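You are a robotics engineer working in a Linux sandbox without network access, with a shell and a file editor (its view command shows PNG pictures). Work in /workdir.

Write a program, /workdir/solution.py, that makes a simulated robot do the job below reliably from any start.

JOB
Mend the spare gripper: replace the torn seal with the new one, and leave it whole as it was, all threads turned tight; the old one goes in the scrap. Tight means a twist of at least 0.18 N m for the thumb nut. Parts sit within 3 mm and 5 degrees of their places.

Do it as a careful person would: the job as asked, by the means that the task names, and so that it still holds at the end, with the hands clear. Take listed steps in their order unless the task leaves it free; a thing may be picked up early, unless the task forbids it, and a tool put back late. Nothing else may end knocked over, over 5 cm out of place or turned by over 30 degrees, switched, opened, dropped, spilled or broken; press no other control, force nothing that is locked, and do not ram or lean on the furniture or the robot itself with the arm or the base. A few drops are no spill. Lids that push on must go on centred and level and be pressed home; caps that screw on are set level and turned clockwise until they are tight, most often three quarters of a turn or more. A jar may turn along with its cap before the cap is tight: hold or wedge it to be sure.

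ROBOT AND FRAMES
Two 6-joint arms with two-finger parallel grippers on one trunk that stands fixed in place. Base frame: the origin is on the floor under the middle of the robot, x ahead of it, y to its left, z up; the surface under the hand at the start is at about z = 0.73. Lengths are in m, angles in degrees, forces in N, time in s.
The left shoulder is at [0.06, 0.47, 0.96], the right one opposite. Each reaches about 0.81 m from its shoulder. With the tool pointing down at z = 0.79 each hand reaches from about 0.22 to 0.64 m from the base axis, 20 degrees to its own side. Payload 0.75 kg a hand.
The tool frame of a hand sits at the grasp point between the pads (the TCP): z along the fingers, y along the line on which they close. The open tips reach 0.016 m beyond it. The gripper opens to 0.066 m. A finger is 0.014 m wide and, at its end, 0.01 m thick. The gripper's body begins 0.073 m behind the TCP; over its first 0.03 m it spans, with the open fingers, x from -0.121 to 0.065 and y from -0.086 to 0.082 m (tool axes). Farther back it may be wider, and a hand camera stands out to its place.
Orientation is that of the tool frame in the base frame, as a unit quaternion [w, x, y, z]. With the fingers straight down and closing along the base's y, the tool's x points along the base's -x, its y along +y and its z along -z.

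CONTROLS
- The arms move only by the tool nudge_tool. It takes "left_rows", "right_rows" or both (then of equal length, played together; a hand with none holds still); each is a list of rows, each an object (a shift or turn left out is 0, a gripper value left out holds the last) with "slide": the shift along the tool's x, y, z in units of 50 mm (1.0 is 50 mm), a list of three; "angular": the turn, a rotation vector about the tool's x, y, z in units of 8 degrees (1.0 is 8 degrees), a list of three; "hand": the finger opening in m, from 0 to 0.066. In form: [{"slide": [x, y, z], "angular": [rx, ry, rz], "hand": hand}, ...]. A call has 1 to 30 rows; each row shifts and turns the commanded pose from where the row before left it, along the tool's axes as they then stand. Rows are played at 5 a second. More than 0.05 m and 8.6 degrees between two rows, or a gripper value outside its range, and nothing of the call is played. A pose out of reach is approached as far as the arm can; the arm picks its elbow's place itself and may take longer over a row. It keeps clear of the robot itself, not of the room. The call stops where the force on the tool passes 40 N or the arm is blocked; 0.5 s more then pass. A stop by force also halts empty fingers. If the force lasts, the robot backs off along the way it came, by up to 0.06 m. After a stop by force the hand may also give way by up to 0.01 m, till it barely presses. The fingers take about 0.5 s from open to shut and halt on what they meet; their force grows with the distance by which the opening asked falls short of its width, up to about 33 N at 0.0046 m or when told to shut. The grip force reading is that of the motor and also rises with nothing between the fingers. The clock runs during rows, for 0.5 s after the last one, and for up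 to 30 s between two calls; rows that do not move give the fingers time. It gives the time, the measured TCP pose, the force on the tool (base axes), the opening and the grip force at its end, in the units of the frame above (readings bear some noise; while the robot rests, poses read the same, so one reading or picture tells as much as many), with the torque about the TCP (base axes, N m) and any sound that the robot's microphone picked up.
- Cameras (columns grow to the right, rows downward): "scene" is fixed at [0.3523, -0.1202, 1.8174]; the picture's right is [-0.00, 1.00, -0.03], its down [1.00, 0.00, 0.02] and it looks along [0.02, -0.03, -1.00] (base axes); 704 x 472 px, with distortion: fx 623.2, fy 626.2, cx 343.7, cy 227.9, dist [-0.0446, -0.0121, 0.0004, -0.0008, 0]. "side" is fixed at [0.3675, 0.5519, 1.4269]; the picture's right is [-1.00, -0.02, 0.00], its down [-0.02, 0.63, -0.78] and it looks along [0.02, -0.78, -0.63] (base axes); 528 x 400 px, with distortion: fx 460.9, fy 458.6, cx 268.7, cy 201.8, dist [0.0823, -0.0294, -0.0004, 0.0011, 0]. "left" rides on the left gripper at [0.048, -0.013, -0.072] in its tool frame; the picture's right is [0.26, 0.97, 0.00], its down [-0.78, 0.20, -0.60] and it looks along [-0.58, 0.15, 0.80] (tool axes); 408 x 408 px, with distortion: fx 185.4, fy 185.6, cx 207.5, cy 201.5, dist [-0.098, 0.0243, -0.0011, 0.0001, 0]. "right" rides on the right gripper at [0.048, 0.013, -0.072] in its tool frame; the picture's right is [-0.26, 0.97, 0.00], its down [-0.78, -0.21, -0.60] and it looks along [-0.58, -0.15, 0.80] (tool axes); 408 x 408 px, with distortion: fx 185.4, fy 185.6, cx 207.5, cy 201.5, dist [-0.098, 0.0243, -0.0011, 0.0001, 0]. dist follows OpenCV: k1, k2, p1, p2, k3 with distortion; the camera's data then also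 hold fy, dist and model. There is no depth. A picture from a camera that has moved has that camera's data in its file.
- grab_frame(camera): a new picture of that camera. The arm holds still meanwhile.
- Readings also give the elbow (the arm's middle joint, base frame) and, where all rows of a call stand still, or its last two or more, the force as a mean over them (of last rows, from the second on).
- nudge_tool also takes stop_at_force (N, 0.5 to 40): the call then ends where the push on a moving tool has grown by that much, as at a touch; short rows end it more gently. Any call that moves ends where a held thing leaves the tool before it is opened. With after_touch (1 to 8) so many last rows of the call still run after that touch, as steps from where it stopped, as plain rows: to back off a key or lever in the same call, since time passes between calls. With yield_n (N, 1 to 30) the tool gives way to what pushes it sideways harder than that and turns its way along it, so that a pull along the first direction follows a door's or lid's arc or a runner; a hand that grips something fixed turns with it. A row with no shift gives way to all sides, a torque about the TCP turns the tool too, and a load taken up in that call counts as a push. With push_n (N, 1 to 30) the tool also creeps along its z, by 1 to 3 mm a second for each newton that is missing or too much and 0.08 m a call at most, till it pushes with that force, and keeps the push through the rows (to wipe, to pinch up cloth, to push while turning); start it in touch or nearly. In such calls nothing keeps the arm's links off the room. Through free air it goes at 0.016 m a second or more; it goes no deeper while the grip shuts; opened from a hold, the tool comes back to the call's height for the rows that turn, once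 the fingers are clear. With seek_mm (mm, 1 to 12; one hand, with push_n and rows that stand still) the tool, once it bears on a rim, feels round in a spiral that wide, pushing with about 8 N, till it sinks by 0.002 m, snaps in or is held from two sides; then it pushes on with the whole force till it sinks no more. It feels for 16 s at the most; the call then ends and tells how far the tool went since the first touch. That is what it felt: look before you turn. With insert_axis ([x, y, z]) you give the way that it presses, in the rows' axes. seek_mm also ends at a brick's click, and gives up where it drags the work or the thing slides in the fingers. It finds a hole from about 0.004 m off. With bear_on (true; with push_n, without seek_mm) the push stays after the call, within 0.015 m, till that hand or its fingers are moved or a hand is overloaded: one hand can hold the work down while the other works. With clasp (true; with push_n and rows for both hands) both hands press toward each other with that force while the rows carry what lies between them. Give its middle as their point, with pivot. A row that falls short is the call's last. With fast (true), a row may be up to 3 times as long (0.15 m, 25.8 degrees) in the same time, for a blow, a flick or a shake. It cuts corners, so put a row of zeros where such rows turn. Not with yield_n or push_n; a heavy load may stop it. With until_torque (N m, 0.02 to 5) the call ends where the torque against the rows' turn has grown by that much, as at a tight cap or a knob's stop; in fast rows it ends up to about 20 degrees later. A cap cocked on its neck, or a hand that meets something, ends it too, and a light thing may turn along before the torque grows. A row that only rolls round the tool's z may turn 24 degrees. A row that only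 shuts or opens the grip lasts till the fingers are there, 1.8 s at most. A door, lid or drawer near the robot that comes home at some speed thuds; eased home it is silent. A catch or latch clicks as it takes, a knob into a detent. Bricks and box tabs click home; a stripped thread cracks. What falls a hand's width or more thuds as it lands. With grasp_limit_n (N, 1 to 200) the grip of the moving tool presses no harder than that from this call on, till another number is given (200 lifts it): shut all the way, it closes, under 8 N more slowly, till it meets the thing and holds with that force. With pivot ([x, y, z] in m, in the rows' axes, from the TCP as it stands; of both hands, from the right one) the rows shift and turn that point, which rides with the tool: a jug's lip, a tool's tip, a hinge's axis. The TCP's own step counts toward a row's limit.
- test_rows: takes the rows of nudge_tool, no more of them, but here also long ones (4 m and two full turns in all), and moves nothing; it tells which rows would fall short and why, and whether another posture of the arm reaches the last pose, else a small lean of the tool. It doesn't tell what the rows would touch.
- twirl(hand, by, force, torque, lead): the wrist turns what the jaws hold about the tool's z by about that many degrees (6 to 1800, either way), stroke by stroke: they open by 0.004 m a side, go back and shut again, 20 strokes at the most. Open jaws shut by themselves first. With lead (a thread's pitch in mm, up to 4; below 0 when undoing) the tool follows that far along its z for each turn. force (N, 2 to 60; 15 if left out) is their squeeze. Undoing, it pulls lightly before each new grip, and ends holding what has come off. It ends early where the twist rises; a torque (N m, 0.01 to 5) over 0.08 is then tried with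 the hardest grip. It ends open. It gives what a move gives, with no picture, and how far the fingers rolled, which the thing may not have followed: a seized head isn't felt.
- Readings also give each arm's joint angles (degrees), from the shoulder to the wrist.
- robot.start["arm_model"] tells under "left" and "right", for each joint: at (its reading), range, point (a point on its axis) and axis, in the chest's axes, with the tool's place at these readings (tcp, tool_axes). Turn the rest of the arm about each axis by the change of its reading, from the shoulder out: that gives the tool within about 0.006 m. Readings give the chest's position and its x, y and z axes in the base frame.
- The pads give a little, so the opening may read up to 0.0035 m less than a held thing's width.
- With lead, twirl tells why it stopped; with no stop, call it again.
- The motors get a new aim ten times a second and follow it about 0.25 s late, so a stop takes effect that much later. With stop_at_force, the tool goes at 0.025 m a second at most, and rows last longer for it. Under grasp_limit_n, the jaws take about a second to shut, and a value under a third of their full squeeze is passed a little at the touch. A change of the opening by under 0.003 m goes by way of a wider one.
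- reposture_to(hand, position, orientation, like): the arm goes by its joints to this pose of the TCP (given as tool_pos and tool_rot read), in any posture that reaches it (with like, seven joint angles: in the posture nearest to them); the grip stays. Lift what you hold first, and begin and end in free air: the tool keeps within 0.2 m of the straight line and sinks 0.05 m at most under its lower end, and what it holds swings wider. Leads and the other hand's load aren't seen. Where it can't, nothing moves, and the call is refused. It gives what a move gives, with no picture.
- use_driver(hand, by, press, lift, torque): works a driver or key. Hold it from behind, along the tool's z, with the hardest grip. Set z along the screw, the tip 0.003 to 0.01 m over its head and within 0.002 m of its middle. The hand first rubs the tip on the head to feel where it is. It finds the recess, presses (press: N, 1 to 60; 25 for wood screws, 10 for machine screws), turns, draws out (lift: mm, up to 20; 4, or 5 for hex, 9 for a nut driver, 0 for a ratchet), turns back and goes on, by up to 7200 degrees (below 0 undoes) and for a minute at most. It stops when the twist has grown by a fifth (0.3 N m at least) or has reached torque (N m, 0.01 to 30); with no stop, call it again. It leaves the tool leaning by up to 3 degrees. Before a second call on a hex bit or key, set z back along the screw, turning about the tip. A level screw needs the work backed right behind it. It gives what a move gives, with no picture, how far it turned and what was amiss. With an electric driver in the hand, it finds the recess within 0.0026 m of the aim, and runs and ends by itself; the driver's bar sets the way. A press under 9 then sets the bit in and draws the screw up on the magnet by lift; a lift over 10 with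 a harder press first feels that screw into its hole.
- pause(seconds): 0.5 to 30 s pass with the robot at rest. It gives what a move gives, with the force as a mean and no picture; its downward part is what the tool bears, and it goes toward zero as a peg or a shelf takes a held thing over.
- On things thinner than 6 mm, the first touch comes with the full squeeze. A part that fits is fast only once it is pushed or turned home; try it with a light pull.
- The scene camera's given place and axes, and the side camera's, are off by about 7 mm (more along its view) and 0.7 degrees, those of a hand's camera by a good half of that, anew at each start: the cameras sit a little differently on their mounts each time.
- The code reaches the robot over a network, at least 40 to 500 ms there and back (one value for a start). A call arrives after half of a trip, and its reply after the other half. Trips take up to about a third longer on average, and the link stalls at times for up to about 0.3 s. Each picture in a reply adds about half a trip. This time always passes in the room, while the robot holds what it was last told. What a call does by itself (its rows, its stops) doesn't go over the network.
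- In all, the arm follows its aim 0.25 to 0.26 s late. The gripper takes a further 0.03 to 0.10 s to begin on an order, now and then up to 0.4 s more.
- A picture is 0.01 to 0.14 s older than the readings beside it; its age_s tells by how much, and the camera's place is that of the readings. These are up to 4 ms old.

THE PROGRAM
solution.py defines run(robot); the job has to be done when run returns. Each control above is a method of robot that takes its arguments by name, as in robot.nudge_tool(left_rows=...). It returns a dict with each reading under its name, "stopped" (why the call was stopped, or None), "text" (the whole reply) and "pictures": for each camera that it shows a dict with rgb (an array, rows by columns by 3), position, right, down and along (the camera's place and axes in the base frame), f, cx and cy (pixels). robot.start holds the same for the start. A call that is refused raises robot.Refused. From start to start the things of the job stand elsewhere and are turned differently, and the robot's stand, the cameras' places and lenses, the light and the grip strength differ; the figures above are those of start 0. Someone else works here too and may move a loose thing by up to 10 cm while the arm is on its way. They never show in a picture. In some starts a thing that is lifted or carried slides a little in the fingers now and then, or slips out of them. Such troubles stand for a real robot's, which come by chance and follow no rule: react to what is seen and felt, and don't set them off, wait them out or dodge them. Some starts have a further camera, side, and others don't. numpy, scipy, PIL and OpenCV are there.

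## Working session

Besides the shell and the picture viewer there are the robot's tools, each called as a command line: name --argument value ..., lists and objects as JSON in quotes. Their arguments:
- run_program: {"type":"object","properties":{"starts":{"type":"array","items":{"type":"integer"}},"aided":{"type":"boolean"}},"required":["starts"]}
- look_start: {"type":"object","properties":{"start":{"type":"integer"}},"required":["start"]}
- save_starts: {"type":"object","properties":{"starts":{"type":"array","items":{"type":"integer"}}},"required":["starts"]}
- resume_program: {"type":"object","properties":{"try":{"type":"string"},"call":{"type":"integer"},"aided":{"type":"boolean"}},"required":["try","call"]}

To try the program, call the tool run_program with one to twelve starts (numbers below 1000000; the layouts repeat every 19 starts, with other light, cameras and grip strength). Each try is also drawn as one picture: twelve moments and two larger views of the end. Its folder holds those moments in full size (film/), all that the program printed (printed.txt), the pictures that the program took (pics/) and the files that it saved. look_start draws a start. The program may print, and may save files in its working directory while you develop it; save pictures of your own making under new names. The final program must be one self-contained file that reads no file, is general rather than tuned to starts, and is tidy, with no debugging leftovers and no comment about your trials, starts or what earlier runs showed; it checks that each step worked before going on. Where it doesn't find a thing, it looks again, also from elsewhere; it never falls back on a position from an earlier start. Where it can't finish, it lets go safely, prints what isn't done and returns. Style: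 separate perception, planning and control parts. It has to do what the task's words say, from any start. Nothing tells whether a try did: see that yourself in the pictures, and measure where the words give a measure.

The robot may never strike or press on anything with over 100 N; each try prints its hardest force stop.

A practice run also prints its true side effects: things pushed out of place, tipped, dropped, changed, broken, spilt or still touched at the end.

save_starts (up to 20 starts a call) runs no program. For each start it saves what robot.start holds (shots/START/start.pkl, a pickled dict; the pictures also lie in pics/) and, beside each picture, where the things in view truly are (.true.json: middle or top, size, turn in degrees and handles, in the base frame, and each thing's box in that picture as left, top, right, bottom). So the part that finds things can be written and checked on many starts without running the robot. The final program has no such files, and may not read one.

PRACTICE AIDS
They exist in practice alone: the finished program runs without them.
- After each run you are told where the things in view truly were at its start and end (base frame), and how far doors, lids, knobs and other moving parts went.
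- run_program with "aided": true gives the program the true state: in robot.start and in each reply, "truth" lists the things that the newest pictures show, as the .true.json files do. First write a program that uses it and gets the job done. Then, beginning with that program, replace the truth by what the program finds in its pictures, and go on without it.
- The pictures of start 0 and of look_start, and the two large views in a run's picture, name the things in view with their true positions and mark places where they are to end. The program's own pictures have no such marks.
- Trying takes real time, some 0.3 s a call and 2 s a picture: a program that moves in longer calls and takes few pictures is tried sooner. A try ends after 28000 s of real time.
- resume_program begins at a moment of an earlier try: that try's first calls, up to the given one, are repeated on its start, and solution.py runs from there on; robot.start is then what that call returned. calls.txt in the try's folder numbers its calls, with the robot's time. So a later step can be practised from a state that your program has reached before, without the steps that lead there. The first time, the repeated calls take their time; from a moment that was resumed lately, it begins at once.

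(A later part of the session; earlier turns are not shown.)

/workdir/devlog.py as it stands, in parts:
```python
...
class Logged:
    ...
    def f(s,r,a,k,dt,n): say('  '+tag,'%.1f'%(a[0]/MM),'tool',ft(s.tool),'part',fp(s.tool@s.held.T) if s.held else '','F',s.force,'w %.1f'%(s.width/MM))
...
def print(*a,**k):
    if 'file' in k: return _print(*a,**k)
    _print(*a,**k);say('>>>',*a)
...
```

```bash
cd /workdir && grep -E "MONKEY|BRING|plan|>>>| push" runs/053_start21/dev.txt | cut -c1-215 | head -48
```

```text
  16   42 BRING finger table
  16   42  plan right  cost 0.20 from (356.9 -154.3 130.0 yaw 1 tilt 0) tool (356.9 -157.3 183.0 yaw 91 lean 0) to (490.0 -258.5 -2.0 yaw 0 tilt 0) tool (490.0 -261.5 51.0 yaw 90 lean 0) 0.2s
  28   76 BRING finger table
  28   76  plan right  cost 0.38 from (356.7 -203.4 130.2 yaw -180 tilt 0) tool (356.6 -200.4 183.2 yaw -90 lean 0) to (490.0 -141.4 -1.8 yaw 180 tilt 0) tool (490.0 -138.4 51.2 yaw -90 lean 0) 0.4s
  40  106 BRING thumb nut table
  40  106  plan right  cost 0.33 from (356.5 -116.0 129.2 yaw 1 tilt 0) tool (356.5 -116.0 149.7 yaw -89 lean 0) to (330.0 -490.0 -1.8 yaw -60 tilt 0) tool (330.0 -490.0 18.7 yaw -150 lean 0) 2.1s
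  86  217   !! MONKEY dropped thumb nut at (341.5 -343.5 121.4 yaw 80 tilt 0) v [-0.01 -0.04 -0.02] now [([328.0, -288.0, 8.0], 180), ([364.0, -243.0, 139.0], 0)]
  86  217 >>> trying again: the thumb nut slipped out of the jaws
  90  224 BRING thumb nut table
  90  224  plan right  cost 0.32 from (358.3 -241.6 129.8 yaw 1 tilt 0) tool (358.3 -241.6 150.3 yaw 46 lean 0) to (330.0 -490.0 -1.2 yaw 90 tilt 0) tool (330.0 -490.0 19.3 yaw -0 lean 0) 0.3s
 137  338   !! MONKEY dropped thumb nut at (330.8 -490.6 -1.0 yaw 90 tilt 0) v [-0.01 -0.   -0.01] now [([328.0, -288.0, 8.0], 180), ([333.0, -494.0, 8.0], 0)]
 137  338 >>> trying again: the thumb nut slipped out of the jaws
 141  346 BRING cover plate table
 141  346  plan right  cost 0.71 from (356.7 -178.7 121.6 yaw 1 tilt 0) tool (356.7 -176.6 133.9 yaw 91 lean 10) to (290.0 -380.0 4.2 yaw -90 tilt 0) tool (292.2 -380.0 16.5 yaw -0 lean 10) 0.3s
 152  375 BRING torn seal tray
 152  375  plan right final cost 0.04 from (357.3 -178.6 111.7 yaw 1 tilt 0) tool (357.3 -178.6 124.2 yaw 91 lean 0) to (456.1 -444.4 6.7 yaw 0 tilt 0) tool (456.1 -444.4 19.2 yaw 90 lean 0) 0.1s
 164  402   !! MONKEY dropped torn seal at (455.1 -443.6 8.9 yaw 0 tilt 0) v [-0.    0.   -0.01] now [([455.0, -449.0, 9.0], 0)]
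 164  402 >>> trying again: the torn seal slipped out of the jaws
 168  411 BRING new seal seat
 168  411  plan right final cost 0.06 from (365.7 39.6 13.9 yaw 4 tilt 0) tool (365.7 38.4 20.8 yaw 94 lean 10) to (357.3 -178.6 111.9 yaw 1 tilt 0) tool (357.3 -179.8 118.8 yaw 91 lean 10) 0.0s
 187  456 BRING cover plate seat
 187  456  plan right final cost 0.19 from (290.2 -379.8 1.1 yaw -90 tilt 0) tool (293.5 -379.8 19.6 yaw -0 lean 10) to (356.6 -178.4 123.1 yaw 1 tilt 0) tool (356.6 -175.1 141.6 yaw 91 lean 10) 0.0s
 197  479   !! MONKEY dropped cover plate at (357.3 -177.9 154.3 yaw 1 tilt 1) v [-0.  0. -0.] now [([364.0, -181.0, 126.0], 0)]
 197  479 >>> trying again: the cover plate slipped out of the jaws
 201  488  plan right final cost 0.00 from (356.6 -178.4 123.1 yaw 1 tilt 0) tool (356.6 -178.4 135.6 yaw -89 lean 0) to (356.6 -178.4 123.1 yaw 1 tilt 0) tool (356.6 -178.4 135.6 yaw -89 lean 0) 0.0s
 221  531 BRING thumb nut seat
 221  531  plan right  cost 1.68 from (323.1 -285.4 17.2 yaw 0 tilt 180) tool (323.1 -294.3 19.8 yaw -90 lean 35) to (593.4 -466.2 18.8 yaw 60 tilt 107) tool (593.4 -466.2 28.0 yaw -30 lean 38) 10.6s
 232  568  plan right  cost 0.94 from (592.3 -462.0 13.3 yaw 59 tilt 90) tool (599.0 -466.1 23.6 yaw -31 lean 12) to (580.0 -518.0 13.3 yaw 180 tilt 90) tool (580.0 -510.2 23.6 yaw 90 lean 12) 6.7s
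 243  600  plan right  cost 0.78 from (581.7 -517.4 13.3 yaw 180 tilt 90) tool (581.7 -501.3 21.9 yaw -90 lean 35) to (580.0 -518.0 13.3 yaw 180 tilt 90) tool (580.0 -502.0 21.9 yaw -90 lean 35) 8.0s
 255  635  plan right  cost 0.70 from (580.9 -518.0 13.3 yaw -180 tilt 90) tool (580.9 -502.0 21.9 yaw -90 lean 35) to (580.0 -518.0 13.3 yaw 180 tilt 90) tool (580.0 -502.0 21.9 yaw -90 lean 35) 6.9s
 268  667  plan right  cost 0.70 from (580.1 -518.0 13.3 yaw -180 tilt 90) tool (580.0 -502.0 21.9 yaw -90 lean 35) to (580.0 -518.0 13.3 yaw 180 tilt 90) tool (580.0 -502.0 21.9 yaw -90 lean 35) 6.7s
 281  698  plan right  cost 0.70 from (580.5 -517.5 13.3 yaw -180 tilt 90) tool (580.5 -501.5 21.9 yaw -90 lean 35) to (580.0 -518.0 13.3 yaw 180 tilt 90) tool (580.0 -502.0 21.9 yaw -90 lean 35) 7.6s
 292  728  plan right  cost 0.71 from (581.0 -518.1 13.3 yaw 180 tilt 90) tool (581.1 -502.1 21.9 yaw -90 lean 35) to (580.0 -518.0 13.3 yaw 180 tilt 90) tool (580.0 -502.0 21.9 yaw -90 lean 35) 7.0s
 303  756  plan right  cost 0.70 from (581.3 -517.4 13.3 yaw -180 tilt 90) tool (581.3 -501.3 21.9 yaw -90 lean 35) to (580.0 -518.0 13.3 yaw 180 tilt 90) tool (580.0 -502.0 21.9 yaw -90 lean 35) 9.1s
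 314  788  plan right  cost 0.70 from (580.2 -517.7 13.3 yaw 180 tilt 90) tool (580.3 -501.6 21.9 yaw -90 lean 35) to (580.0 -518.0 13.3 yaw 180 tilt 90) tool (580.0 -502.0 21.9 yaw -90 lean 35) 7.3s
 327  819  plan right  cost 0.70 from (580.3 -518.2 13.3 yaw -180 tilt 90) tool (580.3 -502.1 21.9 yaw -90 lean 35) to (580.0 -518.0 13.3 yaw 180 tilt 90) tool (580.0 -502.0 21.9 yaw -90 lean 35) 6.8s
 338  848  plan right  cost 0.70 from (579.8 -518.8 13.3 yaw 180 tilt 90) tool (579.8 -502.8 21.9 yaw -90 lean 35) to (580.0 -518.0 13.3 yaw 180 tilt 90) tool (580.0 -502.0 21.9 yaw -90 lean 35) 6.8s
 350  878  plan right  cost 0.70 from (579.9 -518.7 13.3 yaw 180 tilt 90) tool (579.9 -502.6 21.9 yaw -90 lean 35) to (580.0 -518.0 13.3 yaw 180 tilt 90) tool (580.0 -502.0 21.9 yaw -90 lean 35) 7.8s
 361  907  plan right  cost 0.70 from (580.4 -518.6 13.3 yaw -180 tilt 90) tool (580.3 -502.5 21.9 yaw -90 lean 35) to (580.0 -518.0 13.3 yaw 180 tilt 90) tool (580.0 -502.0 21.9 yaw -90 lean 35) 7.2s
 372  936  plan right  cost 0.71 from (580.5 -517.7 13.3 yaw 180 tilt 90) tool (580.6 -501.6 21.9 yaw -90 lean 35) to (580.0 -518.0 13.3 yaw 180 tilt 90) tool (580.0 -502.0 21.9 yaw -90 lean 35) 6.7s
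 384  966  plan right  cost 0.70 from (580.2 -517.2 13.3 yaw -180 tilt 90) tool (580.2 -501.2 21.9 yaw -90 lean 35) to (580.0 -518.0 13.3 yaw 180 tilt 90) tool (580.0 -502.0 21.9 yaw -90 lean 35) 6.6s
 395  994  plan right  cost 0.70 from (580.8 -517.4 13.3 yaw -180 tilt 90) tool (580.7 -501.4 21.9 yaw -90 lean 35) to (580.0 -518.0 13.3 yaw 180 tilt 90) tool (580.0 -502.0 21.9 yaw -90 lean 35) 6.3s
 406 1023  plan right  cost 0.70 from (579.1 -518.2 13.3 yaw -180 tilt 90) tool (579.0 -502.2 21.9 yaw -90 lean 35) to (580.0 -518.0 13.3 yaw 180 tilt 90) tool (580.0 -502.0 21.9 yaw -90 lean 35) 7.9s
 417 1052  plan right  cost 0.70 from (579.6 -518.1 13.3 yaw -180 tilt 90) tool (579.6 -502.1 21.9 yaw -90 lean 35) to (580.0 -518.0 13.3 yaw 180 tilt 90) tool (580.0 -502.0 21.9 yaw -90 lean 35) 7.6s
 428 1081  plan right  cost 0.71 from (580.8 -518.0 13.3 yaw 180 tilt 90) tool (580.8 -502.0 21.9 yaw -90 lean 35) to (580.0 -518.0 13.3 yaw 180 tilt 90) tool (580.0 -502.0 21.9 yaw -90 lean 35) 6.4s
 439 1108  plan right  cost 0.70 from (581.0 -518.1 13.3 yaw -180 tilt 90) tool (580.9 -502.1 21.9 yaw -90 lean 35) to (580.0 -518.0 13.3 yaw 180 tilt 90) tool (580.0 -502.0 21.9 yaw -90 lean 35) 6.5s
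 450 1136  plan right  cost 0.70 from (579.9 -517.9 13.3 yaw 180 tilt 90) tool (580.0 -501.9 21.9 yaw -90 lean 35) to (580.0 -518.0 13.3 yaw 180 tilt 90) tool (580.0 -502.0 21.9 yaw -90 lean 35) 6.5s
 461 1164  plan right  cost 0.70 from (581.6 -517.8 13.3 yaw -180 tilt 90) tool (581.5 -501.8 21.9 yaw -90 lean 35) to (580.0 -518.0 13.3 yaw 180 tilt 90) tool (580.0 -502.0 21.9 yaw -90 lean 35) 6.4s
```

```bash
cd /workdir && n=$(grep -n "MONKEY" runs/053_start12/dev.txt | head -1 | cut -d: -f1); tail -n +$((n-4)) runs/053_start12/dev.txt | grep -v "scrap tray" | cut -c1-215 | head -70
```

```text
 140  357  plan right  cost 0.51 from (361.0 -131.3 122.2 yaw -0 tilt 0) tool (361.0 -131.3 134.7 yaw -90 lean 0) to (300.0 -310.0 3.7 yaw 0 tilt 0) tool (300.0 -310.0 16.2 yaw -90 lean 0) 0.6s
 141  362   went right (359.3 -132.4 176.9 yaw -90 lean 0) miss [-1.73 -1.03 -0.34] F [-1.  -2.3 -0.4]
 142  362   stand p16 right True m0.89/n432 innov [0.2 0.5 0.2 | 0.1 0.2 -0.1] 0.1s
 145  368   grip 0.0 tool (361.0 -132.2 135.6 yaw -90 lean 0) part  F [ 0.7  0.7 -0.4] w 55.2
 148  374   !! MONKEY dropped cover plate at (305.0 -295.8 123.2 yaw 0 tilt 0) v [-0.03 -0.09 -0.1 ] now [([302.0, -231.0, 28.0], 90)]
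 148  374 >>> trying again: the cover plate slipped out of the jaws
 151  382   went right (305.1 -297.8 202.0 yaw 0 lean 0) miss [ 0.39 -0.54  1.5 ] F [ 0.3  0.6 -0.3]
 152  382   search p18 cover plate (False,) None m0.42/n227 m0.30/n328 m0.32/n329  0.6s
 152  382   search p18 cover plate (True,) None m0.42/n327 m0.95/n84 m0.42/n323  5.1s
 153  393   went right (303.6 -297.7 198.8 yaw 90 lean 0) miss [-1.13 -0.42 -1.73] F [ 0.5  0.7 -1.9]
 154  393   search p19 cover plate (False,) None m0.81/n233 m0.64/n268 m0.34/n242  0.8s
 154  393   search p19 cover plate (True,) (307.3 -230.5 26.6 yaw 174 tilt 78) m0.82/n233 m0.88/n140 m0.60/n277 true-bel [-0.87 -0.92  0.48] tilt 90 7.9s
 154  393 CHECKPOINT 05
 154  393 BRING torn seal tray
 154  393  plan right final cost 0.02 from (360.8 -131.3 112.5 yaw -0 tilt 0) tool (360.8 -131.3 125.0 yaw 90 lean 0) to (455.6 -399.2 7.5 yaw -1 tilt 0) tool (455.6 -399.2 20.0 yaw 89 lean 0) 0.1s
 155  406   went right (361.1 -132.1 169.1 yaw 90 lean 0) miss [ 0.32 -0.79  0.59] F [ 0.6  0.3 -0.8]
 156  406   stand p20 right True m0.90/n419 innov [-0.7 -0.5 -0.1 | -0.2 0.0 0.1] 0.1s
 160  414   settle False 2 miss [-0.3 -0.0 1.4 | 0.4 -0.1 0.1]
 161  415   grip 0.0 tool (360.5 -131.7 126.0 yaw 90 lean 0) part  F [0.6 0.8 0. ] w 53.4
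 162  421   went right (395.1 -400.0 88.7 yaw 89 lean 0) miss [-0.47 -1.98 -2.9 ] F [ 0.3  0.3 -2.1]
 163  421   hold p21 True m0.77/n295 [-0.0 -1.0 0.6 | 0.0 1.1 -0.2] true-bel [ 3.84 -0.17 -1.25] tilt 1
 164  424   went right (452.7 -396.4 36.8 yaw 90 lean 1) miss [0.2  0.29 2.59] F [ 0.3 -0.3 -1.9]
 166  429   let go (454.8 -396.6 9.9 yaw -1 tilt 0) F [-3.1 -0.7 13. ]
 167  430   grip 64.0 tool (455.9 -395.5 23.7 yaw 90 lean 2) part  F [-0.5 -1.1 10. ] w 64.4
 169  433   locate p22 torn seal (454.8 -395.4 5.4 yaw -0 tilt 0) m0.93/n331 [-0.0 1.2 -4.6 | 0.0 0.0 0.3] true-bel [ 3.19 -0.63 -1.39] tilt 0
 169  433 CHECKPOINT 06
 169  433 BRING new seal seat
 169  433  plan left  cost 0.67 from (353.5 119.1 13.9 yaw 13 tilt 0) tool (349.2 138.6 26.4 yaw -77 lean 0) to (300.0 10.0 3.4 yaw 90 tilt 0) tool (280.0 10.0 15.9 yaw -0 lean 0) 1.3s
 170  439   went right (299.2 -352.1 318.7 yaw -0 lean 0) miss [-0.76  0.36 -1.29] F [ 0.4  0.1 -1. ]
 171  443   went left (349.9 135.8 69.8 yaw -78 lean 0) miss [ 0.67 -2.84 -0.12] F [ 1.7 -2.7 -1.1]
 172  443   locate p23 new seal (354.3 117.1 14.7 yaw 12 tilt 2) m0.82/n340 [0.3 -2.1 0.8 | 0.4 2.2 -0.4] true-bel [-0.51  1.91 -0.69] tilt 0
 175  450   grip 0.0 tool (350.9 137.5 28.1 yaw -78 lean 2) part  F [-1.1  0.6 -0.4] w 53.0
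 176  456   went left (280.0 11.7 31.0 yaw 0 lean 0) miss [0.83 1.66 0.25] F [-0.5  0.8 -2.1]
 178  460   let go (300.3 12.0 2.8 yaw 90 tilt 0) F [-1.   1.9  0.3]
 179  461   grip 64.0 tool (279.6 11.7 16.1 yaw 0 lean 0) part  F [-0.5  0.5  0.9] w 64.2
 181  464   locate p24 new seal (300.2 12.3 0.1 yaw 90 tilt 0) m0.94/n340 [0.3 0.1 -2.6 | 0.0 0.0 -0.1] true-bel [ 0.78  1.69 -0.14] tilt 0
 181  464  plan right final cost 0.20 from (300.2 12.3 -0.1 yaw 90 tilt 0) tool (296.9 12.3 18.6 yaw 0 lean 10) to (361.0 -131.5 111.9 yaw -0 tilt 0) tool (361.0 -128.2 130.6 yaw -90 lean 10) 0.0s
 182  469   went left (299.7 353.8 317.9 yaw -0 lean 0) miss [-0.32  1.26 -2.11] F [-2.1  0.7 -2.6]
 183  474   went right (286.6 11.8 68.9 yaw -0 lean 10) miss [-1.58 -0.49  0.83] F [-0.5 -2.1 -1.4]
 184  474   locate p25 new seal (300.6 9.8 -0.0 yaw 90 tilt 0) m0.96/n340 [-2.6 -0.4 -0.1 | 0.0 0.0 -0.1] true-bel [0.35 4.24 0.  ] tilt 0
 187  481   settle True 1 miss [-0.5 0.3 -0.2 | 0.0 -0.3 0.6]
 188  482   grip 0.0 tool (297.0 9.5 18.7 yaw 1 lean 10) part  F [2.  4.4 0.9] w 52.9
 189  489   went right (360.4 -128.2 188.9 yaw -90 lean 10) miss [ 0.06  0.41 -0.54] F [ 1.8  1.7 -1.7]
 190  489   hold p26 True m0.88/n298 [-0.1 -0.0 0.5 | 0.3 -0.7 -0.5] true-bel [ 2.83  2.96 -0.7 ] tilt 0
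 190  489   stand p26 right False  innov [0.0 0.0 0.0 | 0.0 0.0 0.0] 0.0s
 192  493   settle True 1 miss [0.3 0.6 -1.0 | 0.3 -0.3 -0.1]
 193  495   sink 6.5 tool (360.1 -128.7 163.6 yaw -90 lean 10) part (359.8 -132.6 145.5 yaw -1 tilt 0) F [-0.8 -0.6 -0.4] w 52.9
 196  500   settle False 3 miss [0.4 0.7 -0.7 | -0.1 -0.1 -0.1]
 197  502   sink 6.7 tool (360.7 -129.4 156.2 yaw -90 lean 11) part (360.3 -133.4 138.1 yaw -0 tilt 1) F [ 0.  -0.5 -1.1] w 52.9
 198  505   let go (361.2 -132.7 112.8 yaw -0 tilt 0) F [1.1 1.9 7.8]
 199  506   grip 64.0 tool (361.7 -128.4 130.6 yaw -90 lean 10) part  F [-0.5  0.1  0.9] w 63.9
 201  509   stand p27 right True m0.89/n428 innov [0.4 0.5 -0.8 | -0.1 -0.1 -0.1] 0.1s
 201  509   locate p27 new seal (360.9 -131.4 112.4 yaw -0 tilt 0) m0.88/n304 [-0.1 -0.0 0.2 | 0.0 0.0 -0.0] true-bel [ 3.13  2.38 -0.37] tilt 0
 201  509 CHECKPOINT 07
 201  509 BRING cover plate seat
 201  509  plan NONE 0.0s
 201  509  push right Claw (307.4 -230.5 26.3 yaw 174 tilt 78) (296.0 -293.2 45.5 yaw -0 lean 12) (257.9 -331.4 45.5 yaw -0 lean 12) 7.1s
 202  523   went right (302.7 -300.3 89.1 yaw 0 lean 12) miss [ 0.03 -0.48 -0.41] F [ 1.1 -0.3 -0.1]
 203  523   locate p28 cover plate (310.4 -236.2 26.4 yaw 174 tilt 83) m0.84/n155 [-0.9 5.4 -3.4 | -0.1 5.2 -0.4] true-bel [-3.95  4.76  1.07] tilt 90
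 204  526   ! stopped in row 10 (right hand): the force on the tool passed its limit at 40 N (the readings are from after the stop); the commanded pose is now the measured one None
 205  529 >>> trying again: the cover plate cannot be pushed that way
 205  529  plan NONE 0.0s
 205  529  push right Claw (310.4 -236.2 26.4 yaw 174 tilt 83) (298.9 -298.9 44.5 yaw -0 lean 12) (260.7 -337.1 44.5 yaw -0 lean 12) 7.5s
 206  539   went right (308.5 -305.2 92.0 yaw 0 lean 12) miss [2.99 0.28 3.55] F [0.1 0.  0.1]
 207  539   locate p29 cover plate None m0.27/n158 expected (310.4 -236.2 26.4 yaw 174 tilt 83) true-bel [ -5.95   4.76 -16.93] tilt 4
 207  539 >>> trying again: the cover plate is not where it was
 208  543   went right (311.9 -235.5 200.4 yaw -0 lean 0) miss [1.46 0.63 0.18] F [-1.6 -1.  -0.7]
 209  543   search p30 cover plate (True,) (297.6 -233.1 5.6 yaw 162 tilt 4) m0.99/n340 m0.99/n340 m0.99/n340 true-bel [ 2.49  2.39 -0.07] tilt 4 6.3s
 209  543  plan NONE 0.0s
 209  543  push right Claw (297.6 -233.1 5.6 yaw 162 tilt 4) (288.9 -259.6 27.0 yaw -90 lean 0) (322.3 -384.2 27.0 yaw -90 lean 0) 0.6s
```

```bash
cd /workdir && awk '$1>=209' runs/053_start12/dev.txt | grep -v "scrap tray" | cut -c1-200 | head -64; ls runs/053_start12/pics | tail -30 | tr '\n' ' '; ls runs/053_start21/*.pkl
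```

```text
 209  543   search p30 cover plate (True,) (297.6 -233.1 5.6 yaw 162 tilt 4) m0.99/n340 m0.99/n340 m0.99/n340 true-bel [ 2.49  2.39 -0.07] tilt 4 6.3s
 209  543  plan NONE 0.0s
 209  543  push right Claw (297.6 -233.1 5.6 yaw 162 tilt 4) (288.9 -259.6 27.0 yaw -90 lean 0) (322.3 -384.2 27.0 yaw -90 lean 0) 0.6s
 210  555   went right (289.0 -261.1 72.4 yaw -90 lean 0) miss [ 0.09 -1.52  0.33] F [-1.2 -2.4 -1.3]
 211  555   locate p31 cover plate (297.9 -234.5 6.3 yaw 161 tilt 4) m1.00/n198 [-0.7 1.2 0.8 | 0.5 0.2 -0.2] true-bel [ 2.2   3.77 -0.74] tilt 4
 214  562   settle False 2 miss [1.4 1.6 3.3 | 0.4 -0.3 -0.1]
 218  578   went right (361.3 -130.7 271.9 yaw 0 lean 0) miss [0.34 0.63 1.67] F [-1.4 -1.8 -1.9]
 219  578   search p32 cover plate (True,) (298.3 -231.4 5.0 yaw 162 tilt 4) m0.98/n326 m0.98/n326 m0.99/n326 true-bel [2.8  1.73 0.47] tilt 4 7.4s
 219  578  plan NONE 0.0s
 219  578  push right Claw (298.3 -231.4 5.0 yaw 162 tilt 4) (289.7 -258.0 26.7 yaw -90 lean 0) (323.1 -382.6 26.7 yaw -90 lean 0) 0.7s
 220  591   went right (287.2 -257.4 71.0 yaw -90 lean 0) miss [-2.48  0.53 -0.7 ] F [-1.5 -0.3 -1.9]
 221  591   locate p33 cover plate (298.9 -233.5 6.5 yaw 161 tilt 4) m1.00/n191 [-1.2 1.7 1.6 | 0.2 0.5 -0.4] true-bel [ 2.25  3.79 -0.99] tilt 4
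 224  598   settle False 2 miss [1.6 0.9 3.6 | 0.6 -0.1 0.1]
 228  614   went right (223.6 -360.1 199.6 yaw -0 lean 0) miss [ 0.58 -1.93 -0.6 ] F [-0.8 -0.5 -0.1]
 229  614   search p34 cover plate (True,) (301.1 -232.0 4.8 yaw -17 tilt 5) m0.99/n195 m0.98/n195 m0.90/n153 true-bel [2.14 2.35 0.77] tilt 4 6.4s
 229  614  plan NONE 0.0s
 229  614  push right Claw (301.1 -232.0 4.8 yaw -17 tilt 5) (292.7 -258.7 25.9 yaw -90 lean 0) (326.1 -383.3 25.9 yaw -90 lean 0) 0.7s
 230  627   went right (292.3 -258.0 70.3 yaw -90 lean 0) miss [-0.39  0.71 -0.59] F [-0.8 -0.8 -0.9]
 231  627   locate p35 cover plate (300.4 -233.4 6.4 yaw -18 tilt 4) m1.00/n190 [-0.2 -1.3 1.8 | -1.1 1.8 -0.3] true-bel [ 2.67  3.64 -0.94] tilt 4
 234  634   settle False 2 miss [2.3 1.9 4.4 | 0.3 -0.4 -0.2]
 238  649   went right (390.3 -452.1 199.5 yaw 0 lean 0) miss [ 1.52  1.07 -0.73] F [ 0.2 -0.9 -0.5]
 239  649   search p36 cover plate (True,) (336.3 -608.3 21.2 yaw -90 tilt 55) m0.82/n257 m0.82/n256 m0.82/n256 true-bel [-31.31 382.99 -13.85] tilt 4 8.8s
 239  649  plan NONE 0.0s
 239  649  push NONE 3.2s
 239  649 >>> trying again: there is no way to take the cover plate
 240  665   went right (281.7 -512.7 200.5 yaw 0 lean 0) miss [0.35 0.38 0.32] F [-1.2  0.4  0. ]
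 241  665   search p37 cover plate (True,) (477.9 -592.6 68.8 yaw -1 tilt 64) m0.99/n119 m0.84/n158 m1.00/n114 true-bel [-172.85  367.69  -60.73] tilt 4 8.2s
 241  665  plan NONE 0.0s
 241  665  push right Claw (477.9 -592.6 68.8 yaw -1 tilt 64) (476.7 -570.7 148.7 yaw 90 lean 32) (601.4 -498.7 148.7 yaw 90 lean 32) 3.1s
 242  682   went right (458.7 -553.6 185.0 yaw 90 lean 32) miss [-1.11  0.24 -1.89] F [ 0.7  0.1 -0.6]
 243  682   locate p38 cover plate None m0.17/n131 expected (477.9 -592.6 68.8 yaw -1 tilt 64) true-bel [-172.85  367.69  -60.73] tilt 4
 243  682 >>> trying again: the cover plate is not where it was
 244  688   went right (131.9 -513.8 278.2 yaw -32 lean 0) miss [ 1.46 -0.13 -2.01] F [-0.5  1.3 -2.1]
 245  688   search p39 cover plate (True,) (374.3 -618.1 29.6 yaw -75 tilt 53) m0.90/n98 m0.90/n91 m0.86/n100 true-bel [-68.97 392.64 -22.28] tilt 4 8.7s
 245  688  plan NONE 0.0s
 245  688  push NONE 2.9s
 245  688 >>> trying again: there is no way to take the cover plate
 246  704   went right (137.9 -515.1 205.5 yaw -30 lean 0) miss [ 0.36 -0.26  1.83] F [ 1.1 -0.2 -0.4]
 247  704   search p40 cover plate (True,) (297.3 -585.2 69.4 yaw -1 tilt 62) m1.00/n124 m0.94/n119 m1.00/n92 true-bel [  7.7  360.15 -61.52] tilt 4 8.5s
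 247  704  plan NONE 0.0s
 247  704  push right Claw (297.3 -585.2 69.4 yaw -1 tilt 62) (298.0 -558.1 145.5 yaw 90 lean 12) (509.5 -501.4 145.5 yaw 90 lean 12) 1.4s
 248  719   went right (297.7 -548.8 189.5 yaw 90 lean 12) miss [-0.36 -0.06 -0.  ] F [-0.6  0.4  0.2]
 249  719   locate p41 cover plate None m0.11/n239 expected (297.3 -585.2 69.4 yaw -1 tilt 62) true-bel [  7.7  360.15 -61.52] tilt 4
 249  719 >>> trying again: the cover plate is not where it was
 250  725   went right (125.1 -515.1 279.6 yaw -35 lean 0) miss [ 0.14  0.84 -0.57] F [-2.1  0.9 -0.7]
 251  725   search p42 cover plate (True,) (419.6 -615.3 18.4 yaw -94 tilt 67) m1.00/n81 m0.90/n95 m1.00/n62 true-bel [-114.61  390.4   -10.24] tilt 4 8.1s
 251  725  plan NONE 0.0s
 251  725  push NONE 4.2s
 251  725 >>> trying again: there is no way to take the cover plate
 252  740   went right (89.3 -495.8 280.8 yaw -42 lean 0) miss [ 0.65 -0.3   0.6 ] F [-1.   1.4  1.1]
 253  740   search p43 cover plate (True,) (335.1 -612.8 18.8 yaw -90 tilt 64) m1.00/n90 m0.89/n102 m0.94/n91 true-bel [-30.06 387.84 -10.83] tilt 4 7.2s
 253  740  plan NONE 0.0s
 253  740  push NONE 3.1s
 253  740 >>> trying again: there is no way to take the cover plate
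 254  753   went right (87.9 -494.3 280.3 yaw -41 lean 0) miss [ 0.34 -0.11  0.1 ] F [-0.5  2.   0. ]
 255  753   search p44 cover plate (True,) (352.1 -612.0 19.7 yaw -90 tilt 63) m1.00/n88 m0.92/n101 m1.00/n59 true-bel [-47.05 387.06 -11.69] tilt 4 7.5s
 255  753  plan NONE 0.0s
 255  753  push NONE 3.2s
 255  753 >>> trying again: there is no way to take the cover plate
 256  767   went right (86.5 -493.3 280.2 yaw -41 lean 0) miss [-0.81  0.44 -0.02] F [-0.9  0.7  0.1]
 257  767   search p45 cover plate (True,) (365.6 -612.8 18.1 yaw -87 tilt 63) m1.00/n88 m1.00/n80 m1.00/n68 true-bel [-60.61 387.8  -10.12] tilt 4 6.9s
 257  767  plan NONE 0.0s
 257  767  push NONE 3.2s
 257  767 >>> trying again: there is no way to take the cover plate
303_right.json 303_right.png 305_right.json 305_right.png 307_right.json 307_right.png 309_right.json 309_right.png 312_right.json 312_right.png 314_right.json 314_right.png 317_right.json 317_right.png 325_right.json 325_right.png 328_right.json 328_right.png 331_right.json 331_right.png 334_right.json 334_right.png 336_right.json 336_right.png 338_right.json 338_right.png 340_right.json 340_right.png 343_right.json 343_right.png runs/053_start21/ck_00.pkl
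runs/053_start21/ck_01.pkl
runs/053_start21/ck_02.pkl
runs/053_start21/ck_03.pkl
runs/053_start21/ck_04.pkl
runs/053_start21/ck_05.pkl
runs/053_start21/ck_06.pkl
runs/053_start21/ck_07.pkl
runs/053_start21/ck_08.pkl
runs/053_start21/log.pkl
```

```bash
cd /workdir && cat x_res.py; cat mont.py; python3 - <<'E'
import glob,cv2,numpy as np
fs=sorted(glob.glob('runs/053_start12/pics/*_right.png'))
print([f[-13:-10] for f in fs])
E
grep -n "grab_frame" runs/053_start12/calls.txt | sed -n 28,42p | cut -c1-80
```

```text
def main(robot):
    def tw(r): 
        R=reading_pose(r,'right');return '%.3f'%(-R[:3,2]@r['right_moment'])
    z={'slide':[0,0,0]}
    for k in range(4): say('still',tw(robot.nudge_tool(right_rows=[z])),tw(robot.nudge_tool(right_rows=[z]*6)))
    for k in range(30):
        r=robot.nudge_tool(right_rows=[{'angular':[0,0,.5]},z,z,z,z]);say('q5 %.1f'%r['right_joint angles'][6],tw(r),r['right_gripper_width'],r['right_wrist_force'])
    say(r['text'])
import sys,cv2,numpy as np
def mont(ims,cols,out,scale=1,labels=None):
    ims=[cv2.resize(i,None,fx=scale,fy=scale,interpolation=cv2.INTER_CUBIC if scale>1 else cv2.INTER_AREA) if scale!=1 else i.copy() for i in ims]
    h=max(i.shape[0] for i in ims);w=max(i.shape[1] for i in ims)
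    rows=(len(ims)+cols-1)//cols
    M=np.zeros((rows*h,cols*w,3),np.uint8)
    for k,i in enumerate(ims):
        if labels: cv2.putText(i,labels[k],(3,14),cv2.FONT_HERSHEY_SIMPLEX,0.5,(0,255,255),1)
        M[k//cols*h:k//cols*h+i.shape[0],k%cols*w:k%cols*w+i.shape[1]]=i
    cv2.imwrite(out,M)
if __name__=='__main__':
    cols=int(sys.argv[1]);scale=float(sys.argv[2]);fs=sys.argv[3:]
    mont([cv2.imread(f) for f in fs],cols,'/workdir/tmp/m.png',scale,[f.split('/')[-1][:-4] for f in fs])
['000', '002', '007', '010', '014', '025', '036', '040', '052', '055', '118', '120', '173', '175', '186', '188', '191', '198', '205', '221', '228', '240', '242', '247', '249', '251', '260', '262', '271', '273', '282', '284', '287', '289', '291', '294', '296', '298', '300', '303', '305', '307', '309', '312', '314', '317', '325', '328', '331', '334', '336', '338', '340', '343']
203:203 523.0 s grab_frame
207:207 538.9 s grab_frame
209:209 543.2 s grab_frame
211:211 555.0 s grab_frame
219:219 577.9 s grab_frame
221:221 591.2 s grab_frame
229:229 614.1 s grab_frame
231:231 626.9 s grab_frame
239:239 649.6 s grab_frame
241:241 665.1 s grab_frame
243:243 681.7 s grab_frame
245:245 688.4 s grab_frame
247:247 703.8 s grab_frame
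249:249 719.3 s grab_frame
251:251 725.3 s grab_frame
```

```bash
cd /workdir && cat x_ck.py; sed -n 120,160p devlog.py; python3 mont.py 3 1 runs/053_start12/pics/{249,251,262,282,284,291}_right.png
```

```text
CK='/workdir/runs/024_start26/ck_08.pkl'
NUT_I=1
    except Exception: say('>>> CRASH',_tb.format_exc());raise
Job.mend=mend
_run=run
_print=print
def print(*a,**k):
    if 'file' in k: return _print(*a,**k)
    _print(*a,**k);say('>>>',*a)
def main(robot): _run(robot)
def resume(robot,path):
    job=robot.restore(path)
    for arm in job.arms: arm.reply=robot.start
    Job.__init__=lambda s,robot:s.__dict__.update(job.__dict__)
    Job.survey=lambda s:0
    _run(robot)
def run(robot):
    global ROBOT
    ROBOT=robot=Logged(robot)
    try: main(robot)
    except Exception: print(_tb.format_exc())
    finally: robot.save();say('END',robot.pics,'pictures')
Thing.found_again=False
```

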